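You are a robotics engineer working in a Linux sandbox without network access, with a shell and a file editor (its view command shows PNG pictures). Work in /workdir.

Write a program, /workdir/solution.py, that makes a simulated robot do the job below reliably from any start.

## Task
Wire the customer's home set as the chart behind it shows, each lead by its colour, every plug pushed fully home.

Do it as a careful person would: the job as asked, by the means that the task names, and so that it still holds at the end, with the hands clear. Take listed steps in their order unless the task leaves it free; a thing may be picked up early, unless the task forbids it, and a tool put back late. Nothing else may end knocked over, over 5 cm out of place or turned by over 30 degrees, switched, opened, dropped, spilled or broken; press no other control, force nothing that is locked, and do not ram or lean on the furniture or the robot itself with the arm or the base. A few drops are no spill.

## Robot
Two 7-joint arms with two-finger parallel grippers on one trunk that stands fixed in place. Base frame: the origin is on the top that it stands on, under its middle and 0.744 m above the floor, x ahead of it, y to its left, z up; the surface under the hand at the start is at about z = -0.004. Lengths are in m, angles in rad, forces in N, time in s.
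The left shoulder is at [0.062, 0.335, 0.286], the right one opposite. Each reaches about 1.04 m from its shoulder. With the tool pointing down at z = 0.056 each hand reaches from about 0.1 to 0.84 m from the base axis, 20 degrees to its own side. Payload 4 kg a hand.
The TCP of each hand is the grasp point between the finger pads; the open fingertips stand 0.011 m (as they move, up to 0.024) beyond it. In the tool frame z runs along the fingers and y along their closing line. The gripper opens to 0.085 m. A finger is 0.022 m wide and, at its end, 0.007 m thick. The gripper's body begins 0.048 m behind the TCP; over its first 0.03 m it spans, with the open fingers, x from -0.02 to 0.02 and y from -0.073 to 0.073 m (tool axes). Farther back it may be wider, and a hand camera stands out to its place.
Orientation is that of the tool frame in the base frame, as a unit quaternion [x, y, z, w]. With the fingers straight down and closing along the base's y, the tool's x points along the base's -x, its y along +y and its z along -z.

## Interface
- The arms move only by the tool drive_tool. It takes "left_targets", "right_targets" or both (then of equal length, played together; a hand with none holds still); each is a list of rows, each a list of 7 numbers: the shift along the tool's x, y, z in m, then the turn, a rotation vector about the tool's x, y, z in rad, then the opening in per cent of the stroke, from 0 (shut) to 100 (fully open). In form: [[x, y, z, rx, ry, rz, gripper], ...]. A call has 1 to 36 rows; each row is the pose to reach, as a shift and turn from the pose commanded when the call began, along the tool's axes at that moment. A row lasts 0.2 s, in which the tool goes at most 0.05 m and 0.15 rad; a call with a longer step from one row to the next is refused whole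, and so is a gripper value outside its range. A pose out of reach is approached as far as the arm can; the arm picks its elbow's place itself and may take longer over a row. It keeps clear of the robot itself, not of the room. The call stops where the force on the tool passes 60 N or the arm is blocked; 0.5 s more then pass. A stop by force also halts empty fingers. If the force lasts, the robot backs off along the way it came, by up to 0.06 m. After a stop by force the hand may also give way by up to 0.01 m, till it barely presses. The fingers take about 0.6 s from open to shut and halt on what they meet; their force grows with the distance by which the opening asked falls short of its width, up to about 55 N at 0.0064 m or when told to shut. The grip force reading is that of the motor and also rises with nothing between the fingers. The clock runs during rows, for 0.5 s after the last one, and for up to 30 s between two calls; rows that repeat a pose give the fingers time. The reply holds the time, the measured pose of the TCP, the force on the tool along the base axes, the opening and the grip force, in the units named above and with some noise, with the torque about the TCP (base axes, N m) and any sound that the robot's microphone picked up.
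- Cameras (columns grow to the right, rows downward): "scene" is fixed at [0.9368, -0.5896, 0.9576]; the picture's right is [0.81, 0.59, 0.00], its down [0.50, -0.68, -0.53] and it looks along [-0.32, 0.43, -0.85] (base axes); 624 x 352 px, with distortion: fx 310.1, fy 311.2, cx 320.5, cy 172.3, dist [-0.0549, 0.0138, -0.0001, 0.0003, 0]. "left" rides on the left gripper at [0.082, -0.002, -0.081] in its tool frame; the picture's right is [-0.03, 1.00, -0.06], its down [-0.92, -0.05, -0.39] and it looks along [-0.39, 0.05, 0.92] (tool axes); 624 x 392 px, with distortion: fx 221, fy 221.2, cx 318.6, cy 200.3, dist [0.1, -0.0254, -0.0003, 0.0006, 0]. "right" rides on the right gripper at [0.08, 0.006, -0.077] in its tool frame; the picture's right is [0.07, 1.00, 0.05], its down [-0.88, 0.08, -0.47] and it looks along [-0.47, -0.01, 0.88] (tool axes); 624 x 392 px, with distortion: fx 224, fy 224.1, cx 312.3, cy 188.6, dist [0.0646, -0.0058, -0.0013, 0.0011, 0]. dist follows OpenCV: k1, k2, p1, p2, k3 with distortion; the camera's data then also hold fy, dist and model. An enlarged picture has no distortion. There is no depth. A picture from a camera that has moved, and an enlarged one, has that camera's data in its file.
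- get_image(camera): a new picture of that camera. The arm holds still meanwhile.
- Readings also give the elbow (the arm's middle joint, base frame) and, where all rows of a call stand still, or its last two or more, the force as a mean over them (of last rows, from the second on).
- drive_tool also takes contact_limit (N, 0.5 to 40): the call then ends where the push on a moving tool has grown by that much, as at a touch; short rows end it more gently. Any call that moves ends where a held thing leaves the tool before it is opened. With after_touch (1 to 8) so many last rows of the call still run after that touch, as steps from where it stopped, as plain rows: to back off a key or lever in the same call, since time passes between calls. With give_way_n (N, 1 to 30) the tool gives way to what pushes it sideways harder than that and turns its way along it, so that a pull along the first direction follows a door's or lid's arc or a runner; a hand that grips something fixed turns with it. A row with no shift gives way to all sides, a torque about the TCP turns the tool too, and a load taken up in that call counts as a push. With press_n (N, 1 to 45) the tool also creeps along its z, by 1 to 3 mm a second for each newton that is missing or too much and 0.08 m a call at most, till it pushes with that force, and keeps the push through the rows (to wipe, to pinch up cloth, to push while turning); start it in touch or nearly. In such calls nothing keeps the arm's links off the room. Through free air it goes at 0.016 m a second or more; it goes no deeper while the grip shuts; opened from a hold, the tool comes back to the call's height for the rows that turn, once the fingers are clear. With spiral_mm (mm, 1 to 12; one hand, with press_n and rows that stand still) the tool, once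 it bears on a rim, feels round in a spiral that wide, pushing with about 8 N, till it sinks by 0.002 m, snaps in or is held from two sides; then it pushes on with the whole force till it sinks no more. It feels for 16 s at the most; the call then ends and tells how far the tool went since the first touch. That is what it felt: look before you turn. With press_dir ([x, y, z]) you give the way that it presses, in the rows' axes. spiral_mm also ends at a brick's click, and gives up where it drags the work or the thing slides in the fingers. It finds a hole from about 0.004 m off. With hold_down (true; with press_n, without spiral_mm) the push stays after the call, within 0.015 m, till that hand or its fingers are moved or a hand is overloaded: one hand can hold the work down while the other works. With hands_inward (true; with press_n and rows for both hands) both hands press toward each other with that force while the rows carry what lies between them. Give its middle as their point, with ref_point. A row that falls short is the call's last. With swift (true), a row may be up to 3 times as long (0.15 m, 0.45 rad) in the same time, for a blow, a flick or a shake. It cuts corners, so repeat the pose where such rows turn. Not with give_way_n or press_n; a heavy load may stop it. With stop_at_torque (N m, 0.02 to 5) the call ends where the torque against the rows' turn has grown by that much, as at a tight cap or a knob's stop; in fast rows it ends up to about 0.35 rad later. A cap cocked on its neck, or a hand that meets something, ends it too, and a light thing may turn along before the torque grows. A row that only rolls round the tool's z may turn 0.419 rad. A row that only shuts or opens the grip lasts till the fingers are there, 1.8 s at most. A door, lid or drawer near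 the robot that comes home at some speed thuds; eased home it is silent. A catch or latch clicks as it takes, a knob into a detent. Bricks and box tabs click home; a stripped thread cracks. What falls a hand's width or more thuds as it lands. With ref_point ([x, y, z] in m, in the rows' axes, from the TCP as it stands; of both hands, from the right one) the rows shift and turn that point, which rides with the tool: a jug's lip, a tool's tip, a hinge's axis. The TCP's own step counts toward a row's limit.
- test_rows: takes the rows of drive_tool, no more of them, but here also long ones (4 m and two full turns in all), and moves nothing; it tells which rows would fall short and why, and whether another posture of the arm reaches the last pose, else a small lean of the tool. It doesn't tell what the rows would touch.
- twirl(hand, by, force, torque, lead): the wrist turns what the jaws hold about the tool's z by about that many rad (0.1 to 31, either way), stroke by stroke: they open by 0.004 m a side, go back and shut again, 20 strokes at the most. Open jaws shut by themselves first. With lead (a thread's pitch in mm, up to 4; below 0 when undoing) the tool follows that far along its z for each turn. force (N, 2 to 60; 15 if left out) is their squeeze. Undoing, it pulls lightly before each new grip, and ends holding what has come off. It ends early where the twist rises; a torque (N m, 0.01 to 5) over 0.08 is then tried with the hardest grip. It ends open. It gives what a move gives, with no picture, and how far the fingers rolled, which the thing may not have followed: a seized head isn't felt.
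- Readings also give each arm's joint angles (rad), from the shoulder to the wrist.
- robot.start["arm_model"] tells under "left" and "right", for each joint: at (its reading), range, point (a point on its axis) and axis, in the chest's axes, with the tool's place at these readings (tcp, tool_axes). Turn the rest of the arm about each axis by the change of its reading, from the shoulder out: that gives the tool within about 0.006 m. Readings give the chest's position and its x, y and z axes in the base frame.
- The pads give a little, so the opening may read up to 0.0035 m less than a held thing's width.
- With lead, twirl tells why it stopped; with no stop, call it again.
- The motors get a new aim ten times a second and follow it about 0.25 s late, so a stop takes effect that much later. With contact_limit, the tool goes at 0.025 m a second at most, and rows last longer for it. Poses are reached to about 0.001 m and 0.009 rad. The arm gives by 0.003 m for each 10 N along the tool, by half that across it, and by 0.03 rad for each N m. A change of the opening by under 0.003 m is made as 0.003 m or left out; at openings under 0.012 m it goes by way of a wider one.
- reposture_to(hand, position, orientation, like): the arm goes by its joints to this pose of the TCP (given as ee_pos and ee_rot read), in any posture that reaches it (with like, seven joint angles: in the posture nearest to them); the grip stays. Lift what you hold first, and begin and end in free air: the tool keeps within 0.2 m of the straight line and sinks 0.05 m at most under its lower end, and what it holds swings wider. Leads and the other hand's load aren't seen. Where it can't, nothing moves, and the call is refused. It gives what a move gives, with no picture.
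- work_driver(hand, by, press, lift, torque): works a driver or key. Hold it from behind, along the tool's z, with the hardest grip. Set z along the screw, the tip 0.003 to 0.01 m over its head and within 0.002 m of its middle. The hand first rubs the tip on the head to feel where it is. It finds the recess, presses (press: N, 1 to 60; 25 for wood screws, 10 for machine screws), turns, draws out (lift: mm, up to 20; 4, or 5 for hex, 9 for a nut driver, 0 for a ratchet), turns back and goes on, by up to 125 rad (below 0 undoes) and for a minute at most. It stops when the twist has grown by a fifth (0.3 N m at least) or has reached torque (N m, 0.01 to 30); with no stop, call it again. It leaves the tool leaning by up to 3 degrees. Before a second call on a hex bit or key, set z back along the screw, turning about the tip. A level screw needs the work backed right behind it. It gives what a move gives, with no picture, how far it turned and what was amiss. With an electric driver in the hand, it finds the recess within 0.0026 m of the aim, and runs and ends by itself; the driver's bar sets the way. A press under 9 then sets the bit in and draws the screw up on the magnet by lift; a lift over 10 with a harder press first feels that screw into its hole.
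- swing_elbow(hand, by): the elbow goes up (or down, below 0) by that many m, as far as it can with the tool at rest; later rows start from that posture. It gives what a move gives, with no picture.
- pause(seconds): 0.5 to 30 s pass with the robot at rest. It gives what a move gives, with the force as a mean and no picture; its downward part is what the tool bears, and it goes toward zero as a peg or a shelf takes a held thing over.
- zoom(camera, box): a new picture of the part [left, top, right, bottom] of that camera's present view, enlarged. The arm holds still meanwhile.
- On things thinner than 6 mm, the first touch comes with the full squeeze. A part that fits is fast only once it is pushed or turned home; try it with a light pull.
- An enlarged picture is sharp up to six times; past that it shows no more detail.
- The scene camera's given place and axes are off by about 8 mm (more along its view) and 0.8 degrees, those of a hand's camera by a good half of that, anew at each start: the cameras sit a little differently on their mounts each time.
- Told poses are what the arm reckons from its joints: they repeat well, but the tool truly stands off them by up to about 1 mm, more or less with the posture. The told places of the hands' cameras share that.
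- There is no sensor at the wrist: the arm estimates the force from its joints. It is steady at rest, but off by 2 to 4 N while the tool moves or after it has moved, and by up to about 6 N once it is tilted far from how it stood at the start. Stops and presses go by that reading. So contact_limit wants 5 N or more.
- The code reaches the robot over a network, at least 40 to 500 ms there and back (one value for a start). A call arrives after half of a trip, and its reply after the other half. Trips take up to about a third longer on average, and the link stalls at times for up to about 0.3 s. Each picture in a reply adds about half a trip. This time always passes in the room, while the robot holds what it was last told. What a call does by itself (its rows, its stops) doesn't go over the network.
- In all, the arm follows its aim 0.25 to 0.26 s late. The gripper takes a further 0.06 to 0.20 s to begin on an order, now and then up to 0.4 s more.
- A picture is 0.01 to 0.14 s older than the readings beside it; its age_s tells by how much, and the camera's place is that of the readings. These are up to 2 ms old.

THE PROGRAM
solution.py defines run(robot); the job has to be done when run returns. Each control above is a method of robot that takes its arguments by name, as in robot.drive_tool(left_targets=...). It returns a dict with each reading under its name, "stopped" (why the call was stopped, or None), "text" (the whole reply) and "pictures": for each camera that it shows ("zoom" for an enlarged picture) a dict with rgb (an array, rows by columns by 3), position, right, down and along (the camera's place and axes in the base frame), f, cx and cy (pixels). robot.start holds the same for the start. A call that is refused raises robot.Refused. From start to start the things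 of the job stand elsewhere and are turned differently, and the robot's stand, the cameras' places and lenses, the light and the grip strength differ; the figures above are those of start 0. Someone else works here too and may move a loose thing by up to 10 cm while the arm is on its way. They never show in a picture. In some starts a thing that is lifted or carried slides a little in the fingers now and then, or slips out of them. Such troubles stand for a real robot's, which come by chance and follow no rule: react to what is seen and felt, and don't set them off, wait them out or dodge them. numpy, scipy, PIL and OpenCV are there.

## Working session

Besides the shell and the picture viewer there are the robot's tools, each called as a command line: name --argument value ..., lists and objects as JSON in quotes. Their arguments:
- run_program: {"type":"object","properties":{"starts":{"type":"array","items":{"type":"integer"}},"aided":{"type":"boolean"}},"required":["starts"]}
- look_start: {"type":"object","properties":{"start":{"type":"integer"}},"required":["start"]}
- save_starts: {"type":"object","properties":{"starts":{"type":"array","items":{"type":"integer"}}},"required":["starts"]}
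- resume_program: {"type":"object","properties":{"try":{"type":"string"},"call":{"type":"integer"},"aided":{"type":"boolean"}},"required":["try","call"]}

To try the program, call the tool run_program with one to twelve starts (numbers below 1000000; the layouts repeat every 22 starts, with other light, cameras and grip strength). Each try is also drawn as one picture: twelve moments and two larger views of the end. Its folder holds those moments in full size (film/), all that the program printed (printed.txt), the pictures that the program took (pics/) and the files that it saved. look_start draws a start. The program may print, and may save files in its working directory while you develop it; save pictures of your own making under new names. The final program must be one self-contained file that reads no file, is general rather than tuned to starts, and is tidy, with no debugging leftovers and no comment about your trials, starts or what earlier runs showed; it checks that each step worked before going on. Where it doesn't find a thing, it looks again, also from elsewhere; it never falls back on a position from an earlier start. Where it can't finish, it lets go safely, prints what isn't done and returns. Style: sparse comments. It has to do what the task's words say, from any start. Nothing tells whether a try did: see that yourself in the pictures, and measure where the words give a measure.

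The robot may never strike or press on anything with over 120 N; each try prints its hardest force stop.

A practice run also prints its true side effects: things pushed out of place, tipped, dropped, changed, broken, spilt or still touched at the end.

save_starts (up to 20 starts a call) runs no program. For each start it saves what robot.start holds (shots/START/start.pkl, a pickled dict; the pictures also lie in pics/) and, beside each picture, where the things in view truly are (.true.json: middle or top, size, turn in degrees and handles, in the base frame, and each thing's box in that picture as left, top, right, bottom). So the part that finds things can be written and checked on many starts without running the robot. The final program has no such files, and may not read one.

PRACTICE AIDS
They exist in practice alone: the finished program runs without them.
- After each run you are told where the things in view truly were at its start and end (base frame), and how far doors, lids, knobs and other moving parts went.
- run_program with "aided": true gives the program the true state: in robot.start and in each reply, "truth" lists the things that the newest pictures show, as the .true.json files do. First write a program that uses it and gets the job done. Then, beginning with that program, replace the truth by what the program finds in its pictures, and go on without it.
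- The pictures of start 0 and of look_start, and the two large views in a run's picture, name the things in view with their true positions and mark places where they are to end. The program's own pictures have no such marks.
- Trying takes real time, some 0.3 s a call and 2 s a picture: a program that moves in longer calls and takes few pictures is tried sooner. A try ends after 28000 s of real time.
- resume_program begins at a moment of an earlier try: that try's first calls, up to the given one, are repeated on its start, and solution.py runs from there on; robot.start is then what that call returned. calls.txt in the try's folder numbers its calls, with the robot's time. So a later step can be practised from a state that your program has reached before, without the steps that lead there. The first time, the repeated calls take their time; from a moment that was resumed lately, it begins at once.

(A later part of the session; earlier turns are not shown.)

View /workdir/v/a.png

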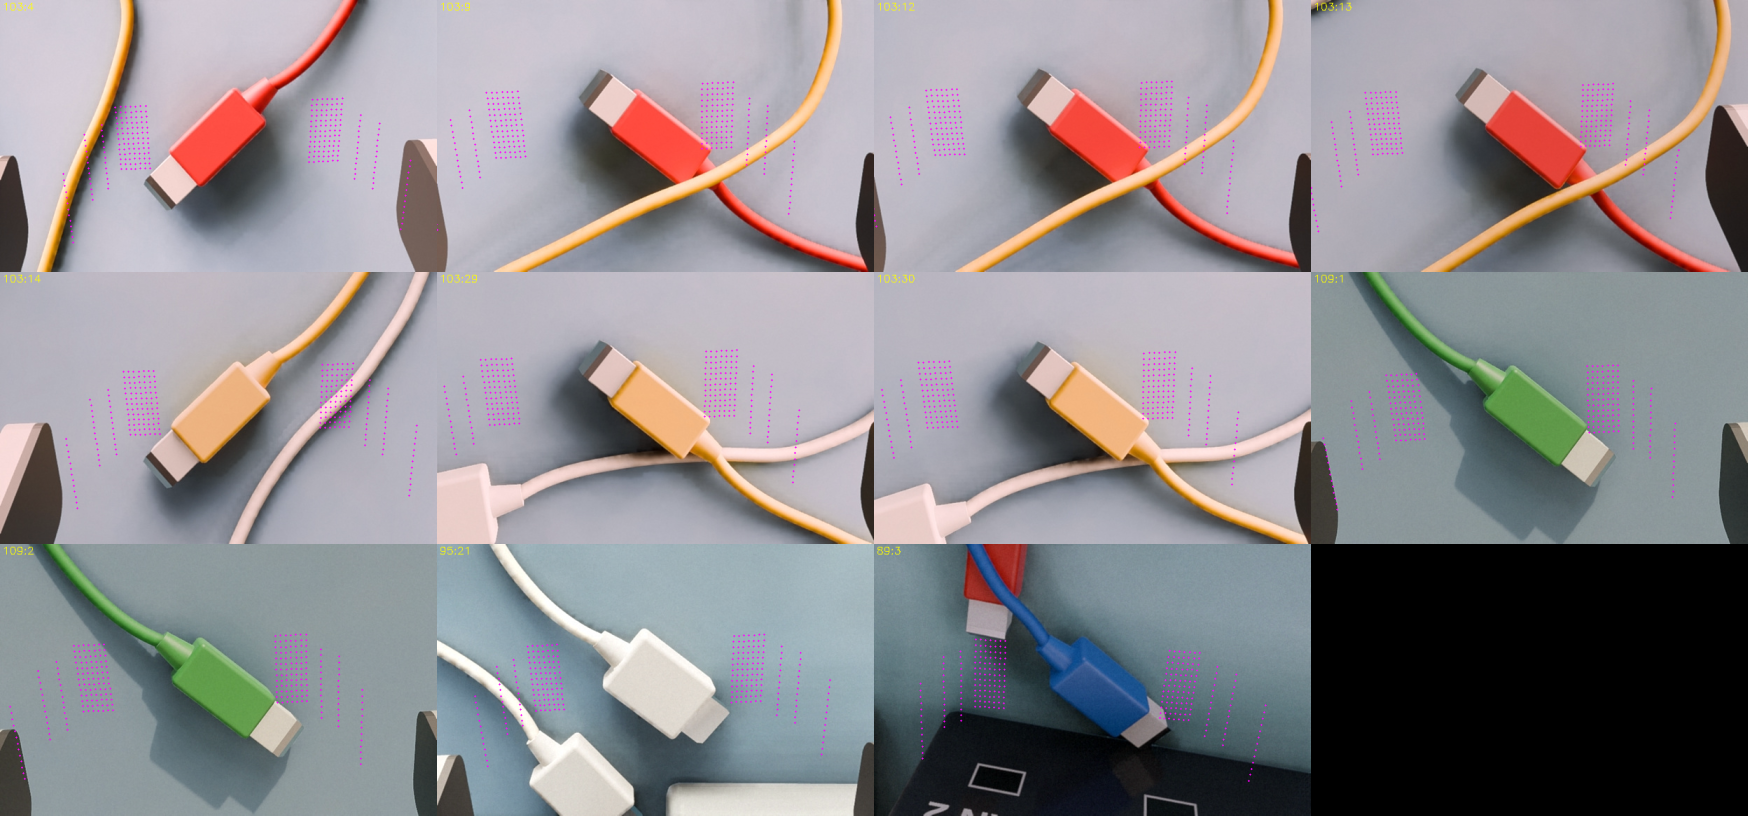

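```bash
cd /workdir && wc -l src/*.py && cat src/a_base.py src/b_view.py src/c_arm.py
```

```text
   117 src/a_base.py
   134 src/b_view.py
   225 src/c_arm.py
    84 src/d_wall.py
   134 src/e_socket.py
   316 src/f_plug.py
   120 src/g_lead.py
   172 src/h_grasp.py
   140 src/i_plan.py
   643 src/j_job.py
  2085 total
"""Wires the home set: reads the chart, finds the sockets, and plugs in each lead by its colour."""
import collections
import contextlib
import functools
import itertools
from dataclasses import dataclass, replace

import cv2
import numpy as np
from scipy import ndimage
from scipy.optimize import least_squares, linear_sum_assignment
from scipy.sparse.csgraph import dijkstra
from scipy.spatial.transform import Rotation

UP = np.array([0.0, 0.0, 1.0])
COLOURS = ("black", "green", "blue", "red", "yellow", "white")


class Trouble(Exception):
    """A step did not work."""


class OutOfReach(Trouble):
    """An arm cannot get to a pose."""


# Geometry. A pose is [x, y, z, lean about x, lean about y, heading]; at zero the fingers point
# down and the hand's camera is on the far side.

def unit(v):
    return v / np.maximum(np.linalg.norm(v, axis=-1, keepdims=True), 1e-12)


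def turn(vector):
    return Rotation.from_rotvec(vector).as_matrix()


def level(heading):
    return np.array([np.cos(heading), np.sin(heading), 0.0])


def wrap(angle):
    return (angle + np.pi) % (2 * np.pi) - np.pi


def axes_of(pose):
    return turn(pose[..., 3:] * (1 - UP)) @ turn(pose[..., 3:] * UP) @ np.diag([1.0, -1.0, -1.0])


def pose_of(point, axes):
    lean = unit(np.cross(axes[:, 2], UP)) * np.arccos(np.clip(-axes[2, 2], -1, 1))
    ahead = turn(lean).T @ axes[:, 0]
    return np.r_[point, lean[:2], np.arctan2(ahead[1], ahead[0])]


def hand_pose(point, heading, tilt=0.0, towards=None):
    towards = heading if towards is None else towards
    return np.r_[point, tilt * np.sin(towards), -tilt * np.cos(towards), wrap(heading)]


def shifted(pose, shift):
    return pose + np.r_[shift, 0, 0, 0]


def steps(poses, pace=1.0):
    path = []
    for a, b in zip(poses, poses[1:]):
        size = max(np.linalg.norm((b - a)[:3]) / 0.035, np.linalg.norm((b - a)[3:]) / 0.12)
        path.extend(np.linspace(a, b, int(size / pace) + 2)[1:])
    return path


def grid(origin, row_axis, rows, column_axis, columns):
    return origin + rows[:, None, None] * row_axis + columns[None, :, None] * column_axis


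def on_level(eye, point, z):
    """Where the ray from an eye through a point meets a level plane."""
    return eye + (point - eye) * (z - eye[2]) / (point - eye)[2]


def peak(values):
    """Index of the greatest value, refined by a parabola."""
    i = int(np.clip(np.argmax(values), 1, len(values) - 2))
    a, b, c = values[i - 1:i + 2]
    return i + np.clip((a - c) / min(2 * (a - 2 * b + c), -1e-9), -1, 1)


def first_of_each(values):
    return np.sort(np.unique(values, return_index=True)[1])


def finger_reach(opening):
    """How far the fingertips stand beyond the TCP; they swing on a parallel linkage."""
    return np.sqrt(0.0575 ** 2 - (opening / 2 - 0.0057) ** 2) - 0.0332


def finger_parts(opening):
    """The corners of each finger's pad, the pad's backing and the linkage, in the tool's axes."""
    sections = [(11, [(0, 0), (7, 0), (7, -37.5), (0, -37.5)]),
                (7.5, [(7, -6), (14, -12), (20, -42), (7, -42)]),
                (14, [(1, -40), (8, -37), (31, -44), (48, -75), (1, -75)]),
                (20, [(0, -43), (5, -38), (14, -40), (16, -50), (0, -50)])]
    parts = [np.array([(x, y, z) for x in (-half, half) for y, z in outline]) / 1000
             + [0, opening / 2, finger_reach(opening)] for half, outline in sections]
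    parts[3] = np.vstack([parts[3], [(x, y, -0.07) for x in (-0.02, 0.02) for y in (0.005, 0.03)]])
    return parts + [part * [1, -1, 1] for part in parts]


@functools.cache
def hand_points(opening):
    """Points along the edges of the fingers and of the hand with its camera."""
    palm = list(itertools.product((-0.04, 0.11), (-0.06, 0.06), (-0.07, -0.2)))
    return np.vstack([np.linspace(a, b, 13) for part in finger_parts(opening) + [palm]
                      for a, b in itertools.combinations(part, 2) if a[0] == b[0]])


# Cameras

class View:
    """An undistorted picture with its camera."""

    def __init__(self, picture, mount, hand=None, opening=None, cast=0.0):
        self.hand, self.opening, self.cast = hand, opening, cast
        self.rgb = np.ascontiguousarray(picture["rgb"], np.uint8)
        self.f = picture["f"]
        self.centre = np.array([picture["cx"], picture["cy"]]) - 0.5
        self.told_eye = np.array(picture["position"])
        self.told_axes = np.column_stack([picture[k] for k in ("right", "down", "along")])
        self.remount(mount)

    def remount(self, mount):
        self.eye = self.told_eye + self.told_axes @ mount[:3]
        self.axes = self.told_axes @ turn(mount[3:])
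        self.cut_out = self.colours = None

    def project(self, points):
        local = (points - self.eye) @ self.axes
        return self.centre + self.f * local[..., :2] / np.maximum(local[..., 2:], 1e-3)

    def sights(self, pixels):
        flat = (np.asarray(pixels) - self.centre) / self.f
        return np.concatenate([flat, np.ones_like(flat[..., :1])], -1)

    def ground(self, z):
        """Where each pixel's ray meets a level plane."""
        height, width = self.rgb.shape[:2]
        rays = self.sights(np.dstack(np.meshgrid(np.arange(width), np.arange(height)))) @ self.axes.T
        return self.eye + rays * (self.eye[2] - z) / np.maximum(-rays[..., 2:], 1e-3)

    def sample(self, points, image=None):
        """The picture at a 2-D array of points; NaN where they are out of view."""
        image = np.asarray(self.rgb if image is None else image, np.float32)
        pixels = np.float32(np.clip(self.project(points), -9, 9999))
        return cv2.remap(image, pixels, None, cv2.INTER_LINEAR, borderValue=(np.nan,) * 4)

    def hand_mask(self):
        """The pixels that the gripper's own fingers hide."""
        mask = np.zeros(self.rgb.shape[:2], np.uint8)
        for part in finger_parts(self.opening):
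            corners = self.project(self.hand[:3] + part @ axes_of(self.hand).T)
            cv2.fillConvexPoly(mask, cv2.convexHull(np.int32(np.round(corners))), 1)
        return cv2.dilate(mask, np.ones((3, 3)), iterations=1 + int(self.f / 400)) > 0

    def unhidden(self):
        if self.cut_out is None:
            self.cut_out = np.float32(np.where(self.hand_mask()[..., None], np.nan, self.rgb))
        return self.cut_out


def match_features(views):
    sift, found, pairs = cv2.SIFT_create(contrastThreshold=0.015), {}, []
    for i, view in enumerate(views):
        keys, codes = sift.detectAndCompute(cv2.cvtColor(view.rgb, cv2.COLOR_RGB2GRAY), None)
        small = np.array([key.size < 10 for key in keys])
        if small.sum() > 10:
            found[i] = view.sights(cv2.KeyPoint_convert(keys)[small] - 0.25), codes[small]
    for i, j in itertools.combinations(found, 2):
        if np.linalg.norm(views[i].eye - views[j].eye) < 0.03:
            continue
        for best, second in cv2.BFMatcher().knnMatch(found[i][1], found[j][1], k=2):
            a, b = found[i][0][best.queryIdx], found[j][0][best.trainIdx]
            if best.distance < 0.75 * second.distance and np.linalg.norm(a - b) > 0.02:
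                pairs.append([i, j, *a, *b])
    return np.array(pairs).reshape(-1, 8)


def locate_pads(views):
    """Where the point between the open finger pads lies in the camera's axes."""
    view, tool = views[0], axes_of(views[0].hand)
    # In mm from the tip of a pad's inner face; the first three run round its light flank.
    edges = np.array([[[11, 7, -4], [11, 7, -36]], [[11, 6.5, -37.5], [11, 2, -37.5]],
                      [[11, 1.2, -36], [11, 1.2, -4]], [[-11, 0, -25], [-11, 0, -4]],
                      [[-7, 0, 0], [7, 0, 0]], [[10, 1.5, -1], [10, 6.5, -1]]]) / 1000
    edges += [0, view.opening / 2, finger_reach(view.opening)]
    edges = view.hand[:3] + np.vstack([edges, edges[:, ::-1] * [1, -1, 1]]) @ tool.T
    normals = unit(view.project(edges[:, 1]) - view.project(edges[:, 0]))[:, ::-1] * [-1, 1]
    points = np.linspace(edges[:, 0], edges[:, 1], 12)
    grey = np.mean([np.log(v.rgb.mean(2) + 10) for v in views if v.f == view.f], 0)
    slope = np.dstack([ndimage.gaussian_filter(grey, 0.8, order) for order in ((0, 1), (1, 0))])
    shift = np.zeros(3)
    for step, across, along in ((0.0005, 7, 24), (0.0001, 4, 6)):
        trials = np.mgrid[-across:across + 1, -across:across + 1, -along:along + 1]
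        trials = shift + step * trials.reshape(3, -1).T @ tool.T
        seen = view.sample(trials[:, None] + points.reshape(-1, 3), slope)
        rise = (np.nan_to_num(seen).reshape(-1, *points.shape[:2], 2).mean(1) * normals).sum(2)
        strength = np.where(np.arange(12) % 6 < 3, np.maximum(rise, 0), np.abs(rise))
        shift = trials[np.argmax(np.sqrt(strength + 0.01).sum(1))]
    return (view.hand[:3] + shift - view.eye) @ view.axes


def calibrate(views):
    """Finds how a camera truly sits on its hand. Returns that and the points it saw."""
    pairs = match_features(views)
    told_eyes = np.array([view.told_eye for view in views])
    told_axes = np.array([view.told_axes for view in views])
    f = np.array([view.f for view in views])

    def cross_rays(mount, pairs):
        i, j = pairs[:, :2].astype(int).T
        eyes, axes = told_eyes + told_axes @ mount[:3], told_axes @ turn(mount[3:])
        a = np.einsum("nij,nj->ni", axes[i], pairs[:, 2:5])
        b = np.einsum("nij,nj->ni", axes[j], pairs[:, 5:8])
        base, normal = eyes[j] - eyes[i], np.cross(a, b)
        slope = np.c_[np.einsum("nji,nj->ni", axes[i], np.cross(b, base))[:, :2] / f[i, None],
                      np.einsum("nji,nj->ni", axes[j], np.cross(a, base))[:, :2] / f[j, None]]
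        miss = (normal * base).sum(1) / np.linalg.norm(slope, axis=1)
        spread = (normal ** 2).sum(1) + 1e-12
        depth = (np.cross(base, b) * normal).sum(1) / spread
        return miss, depth, spread, eyes[i] + a * depth[:, None]

    def misfit(mount):
        views[0].remount(mount)
        tcp = (views[0].hand[:3] - views[0].eye) @ views[0].axes
        return np.r_[cross_rays(mount, pairs[good])[0] / 0.3, mount / 0.01,
                     np.repeat([(tcp - seen) / 0.0002 for seen in pads], 30)]

    mount, pads = np.zeros(6), []
    for gate in (8, 4, 2, 1.2, 1):
        miss, depth, spread, points = cross_rays(mount, pairs)
        good = (np.abs(miss) < gate) & (depth > 0.14) & (depth < 3)
        if good.sum() < 40:
            raise Trouble("a hand camera shows too little to be calibrated")
        mount = least_squares(misfit, mount, loss="soft_l1", x_scale=0.01).x
        for view in views:
            view.remount(mount)
        if 1 < gate <= 2:
            pads = [locate_pads(views)]
    return mount, points[good & (spread > 0.015)]


# Arms

UPPER_ARM, FOREARM, HAND = 0.4207, 0.3144, 0.3095
JOINT_LOW = np.array([-3.05, -2.2, -3.05, 0.15, -3.05, 0.08, -3.08])
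JOINT_HIGH = np.array([3.05, 2.2, 3.05, 2.55, 3.05, 2.1, 3.08])
JOINT_STIFFNESS = np.array([1200] * 4 + [280] * 3)
# Upper arm, forearm and wrist as bent tubes: share of the length, outward bend, radius.
LINK_SHAPES = [((0.5, 0.58, 0.68, 0.8, 1), (0, 0.012, 0.025, 0.028, 0.026), (0.046, 0.046, 0.046, 0.044, 0.046)),
               ((0, 0.4, 0.7, 1), (-0.026, -0.022, 0, 0), (0.045, 0.042, 0.038, 0.045)),
               ((0, 1), (0, 0), (0.06, 0.06))]
ARM_MARGIN = 0.003
OVERLAP = 0.12  # how far an arm works beyond the robot's middle


class Arm:
    """One arm, with a model of its links to keep them off the partition it reaches over."""

    def __init__(self, robot, name, readings):
        self.robot, self.name, self.readings = robot, name, readings
        self.side = 1 if name == "left" else -1
        self.shoulder = np.array([0.06, 0.33 * self.side, 0.2855])
        self.signs = np.array([-self.side, 1, self.side, 1, self.side, 1, self.side])
        self.mount, self.cast = np.zeros(6), 0.0
        self.opening = 0.085
        self.wall = None
        self.sockets = {}
        self.snapped = False

    def read(self, what):
        return np.array(self.readings[f"{self.name}_{what}"], float)

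    @property
    def pose(self):
        return pose_of(self.read("ee_pos"), Rotation.from_quat(self.read("ee_rot")).as_matrix())

    @property
    def joints(self):
        return self.read("joint angles") * self.signs

    def serves(self, point, extra=0.0):
        return point[1] * self.side > -OVERLAP - extra

    def links(self, joints):
        offsets = {1: [0, 0.0117 * self.side, 0], 2: [0, -0.0127 * self.side, UPPER_ARM],
                   4: [0, 0, FOREARM], 6: [0, 0, HAND]}
        frame = np.tile(np.eye(3), (len(joints), 1, 1))
        points, hinges = [np.tile(self.shoulder, (len(joints), 1))], []
        for k, axis in enumerate((2, 1, 2, 1, 2, 1, 2)):
            hinges.append(frame[:, :, axis])
            frame = frame @ turn(joints[:, k, None] * np.eye(3)[axis])
            points.append(points[-1] + frame @ np.array(offsets.get(k, [0.0, 0.0, 0.0])))
        return np.stack(points, 1), np.stack(hinges, 1), frame * [-1, -1, 1]

    def room(self, joints):
        """Gap between the links and the partition; a joint near its stop counts as a small gap."""
        points, hinges, _ = self.links(joints)
        outward = hinges[:, 3] * self.side
        ends = [(points[:, 2], points[:, 3] + 0.0127 * outward),
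                (points[:, 3], points[:, 5]), (points[:, 5], points[:, 7])]
        gaps = [0.03 * np.minimum(joints - JOINT_LOW, JOINT_HIGH - joints).min(1)]
        for (a, b), (share, bend, radius) in zip(ends, LINK_SHAPES):
            bend, radius = (np.interp(np.linspace(0, 1, 32), share, v)[:, None] for v in (bend, radius))
            balls = np.linspace(a, b, 32) + bend[..., None] * outward
            gaps.append((self.wall.distance(balls) - radius).min(0) if self.wall else np.ones(len(joints)))
        return np.min(gaps, 0)

    def follow(self, joints, poses):
        """Where the joints go on a short way to these poses, and the room that is left there."""
        goal = axes_of(poses)
        for _ in range(3):
            points, hinges, frame = self.links(joints)
            twist = Rotation.from_matrix(goal @ frame.swapaxes(1, 2)).as_rotvec()
            error = np.c_[poses[..., :3] - points[:, 7], twist]
            motion = np.concatenate([np.cross(hinges, points[:, 7:] - points[:, :7]), hinges], 2)
            gram = motion.swapaxes(1, 2) @ motion + 1e-5 * np.eye(6)
            joints = joints + (motion @ np.linalg.solve(gram, error[..., None]))[..., 0]
        return joints, np.where(np.abs(error).max(1) < 0.002, self.room(joints), -1.0)

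    def postures(self, poses):
        """For each pose a fan of elbow-up postures, and their room."""
        swivel = np.tile(np.linspace(-1.05, 1.05, 15), len(poses))[:, None]
        poses = np.repeat(poses, 15, 0)
        goal = axes_of(poses)
        wrist = poses[:, :3] - HAND * goal[:, :, 2] - self.shoulder
        span, line = np.linalg.norm(wrist, axis=1, keepdims=True), unit(wrist)
        along = np.minimum((UPPER_ARM ** 2 - FOREARM ** 2 + span ** 2) / (2 * span), 0.42)
        above = unit(UP - line * line[:, 2:])
        out = np.cos(swivel) * above + np.sin(swivel) * np.cross(line, above)
        elbow = along * line + np.sqrt(UPPER_ARM ** 2 - along ** 2) * out
        frame, joints = np.tile(np.eye(3), (len(poses), 1, 1)), []
        for link in (elbow, wrist - elbow, goal[:, :, 2]):
            x, y, z = np.einsum("nji,nj->in", frame, link)
            joints += [np.arctan2(y, x), np.arctan2(np.hypot(x, y), z)]
            frame = frame @ Rotation.from_euler("ZY", np.transpose(joints[-2:])).as_matrix()
        x, y, _ = np.einsum("nji,nj->in", frame, -goal[:, :, 0])
        joints, room = self.follow(np.transpose(joints + [np.arctan2(y, x)]), poses)
        return joints.reshape(-1, 15, 7), room.reshape(-1, 15)

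    def slack(self, poses):
        """Room to spare at each pose in the best posture; positive where it can be reached."""
        return self.postures(np.array(poses))[1].max(1) - ARM_MARGIN - 0.001

    def spans(self, *poses):
        """Whether the hand can go through these poses in one posture."""
        joints, least = (v[0] for v in self.postures(poses[0][None]))
        for pose in steps(poses):
            joints, room = self.follow(joints, pose)
            least = np.minimum(least, room)
        return least.max() > ARM_MARGIN + 0.001

    def give(self, force):
        """How far the hand yields to a force on it."""
        points, hinges, frame = (v[0] for v in self.links(self.joints[None]))
        motion = np.c_[np.cross(hinges, points[7] - points[:7]), hinges]
        bend = (motion[:, :3] @ force / JOINT_STIFFNESS) @ motion
        return shifted(bend, 0.0003 * frame[:, 2] * (frame[:, 2] @ force))

    def rows(self, path):
        here, axes = self.pose[:3], axes_of(self.pose)
        path = np.array(path)
        twist = Rotation.from_matrix(axes.T @ axes_of(path)).as_rotvec()
        opening = np.full(len(path), np.clip(self.opening / 0.085 * 100, 0, 100))
        return {f"{self.name}_targets": np.c_[(path[:, :3] - here) @ axes, twist, opening].tolist()}

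    def drive(self, path, **options):
        """Plays a path; returns why it was stopped, if it was."""
        for first in range(0, len(path), 24):
            self.readings.update(self.robot.drive_tool(**self.rows(path[first:first + 24]), **options))
            self.snapped |= "snap" in self.readings["text"]
            if self.readings["stopped"]:
                break
        return self.readings["stopped"]

    def move(self, *poses, pace=1.0, **options):
        return self.drive(steps([self.pose, *poses, poses[-1]], pace), **options)

    def grip(self, opening):
        self.opening = opening
        self.drive([self.pose] * 3)
        return float(self.read("grip_width"))

    def prepare(self, path, push=None, margin=ARM_MARGIN):
        """Swings the elbow to suit a path; returns the room at each step as far as it then gets."""
        now = self.joints
        fan = np.vstack([now, self.postures(self.pose[None])[0][0]])
        swing = np.min([self.follow(joints, self.pose)[1] for joints in np.linspace(now, fan, 6)], 0)
        margin = np.clip(swing[0] - 0.0005, -0.01, margin)
        joints, rooms = fan, np.zeros((len(path), len(fan)))
        for step, pose in enumerate(path):
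            joints, rooms[step] = self.follow(joints, pose)
        clear = np.logical_and.accumulate(rooms > margin) & np.r_[True, swing[1:] > margin]
        worth = np.log(np.where(clear, rooms, 1).min(0).clip(0.001, 0.012)) - 0.1 * np.abs(fan - now).max(1)
        worth[0] += 0.3
        if push is not None:
            # The wrist's motors limit a push; it is strongest where two of them share the load.
            points, hinges, _ = self.links(joints)
            worth -= 15 * np.abs(np.cross(hinges[:, 4:], points[:, 7:] - points[:, 4:7]) @ push).max(1)
        best = int(np.argmax(worth + 10 * clear.sum(0)))
        if best:
            self.swing_elbow(now, fan[best])
        return rooms[clear[:, best], best]

    def get_ready(self, *poses, push=None):
        """Takes a posture in which the hand can go through these poses without an elbow swing."""
        path = steps([self.pose, *poses])
        if all(len(self.prepare(path, push, margin)) < len(path) for margin in (ARM_MARGIN, ARM_MARGIN / 2)):
            raise OutOfReach(f"the {self.name} arm has no room there")

    def travel(self, *poses, pace=1.0, **options):
        """Goes through the poses, swinging the elbow wherever the room runs out."""
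        path = steps([self.pose, *poses], pace)
        while path:
            rooms = self.prepare(path)
            count = len(rooms)
            if count == 0:
                raise OutOfReach(f"the {self.name} arm cannot get there over the partition")
            if count < len(path) and rooms.max() > 2 * ARM_MARGIN:
                count = np.flatnonzero(rooms > 2 * ARM_MARGIN)[-1] + 1
            leg, path = path[:count], path[count:]
            if self.drive(leg + leg[-1:], **options):
                raise Trouble(f"the {self.name} arm was stopped: {self.readings['stopped']}")

    def swing_elbow(self, now, goal):
        """Changes posture in steps small enough for the hand to stay where it is."""
        pose = self.pose
        stray = np.linalg.norm(self.links((now + goal)[None] / 2)[0][0, 7] - pose[:3])
        for joints in np.linspace(now, goal, 2 + int(np.sqrt(stray / 0.003)))[1:]:
            self.reposture(pose, self.follow(joints[None], pose)[0][0])

    def reposture(self, pose, joints):
        self.readings.update(self.robot.reposture_to(
            hand=self.name, position=pose[:3].tolist(), like=(joints * self.signs).tolist(),
            orientation=Rotation.from_matrix(axes_of(pose)).as_quat().tolist()))

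    def look(self, at=None, across=None):
        """A picture of the whole view, or of about `across` metres around a point."""
        first = self.robot.start["pictures"][self.name]
        height, width = first["rgb"].shape[:2]
        middle, size = np.zeros(2), width
        if at is not None:
            at = axes_of(self.pose).T @ (at - self.pose[:3])
            at = Rotation.from_quat(self.robot.start[f"{self.name}_ee_rot"]).apply(at)
            at += self.robot.start[f"{self.name}_ee_pos"]
            lens = View(first, self.mount)
            flat = (lens.project(at) - lens.centre) / lens.f
            middle = lens.centre + lens.f * flat * (1 + first.get("dist", [0])[0] * flat @ flat)
            size = np.clip(across * lens.f / abs((at - lens.eye) @ lens.axes[:, 2]), 104, width)
        size = np.array([size, size * (height - 4) / width]).astype(int)
        corner = np.clip(middle - size / 2, 0, [width, height] - size).astype(int)
        reply = self.robot.zoom(camera=self.name, box=[*corner.tolist(), *(corner + size).tolist()])
        return View(reply["pictures"]["zoom"], self.mount, self.pose, self.read("grip_width"), self.cast)


def move_both(arms, poses):
    for arm, pose in zip(arms, poses):
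        pose[5] = arm.pose[5] + wrap(pose[5] - arm.pose[5])
    count = max(len(steps([arm.pose, pose])) for arm, pose in zip(arms, poses))
    rows = {}
    for arm, pose in zip(arms, poses):
        rows.update(arm.rows([*np.linspace(arm.pose, pose, count + 1)[1:], pose]))
    arms[0].readings.update(arms[0].robot.drive_tool(**rows))
    if arms[0].readings["stopped"]:
        raise Trouble(f"the arms were stopped: {arms[0].readings['stopped']}")
```

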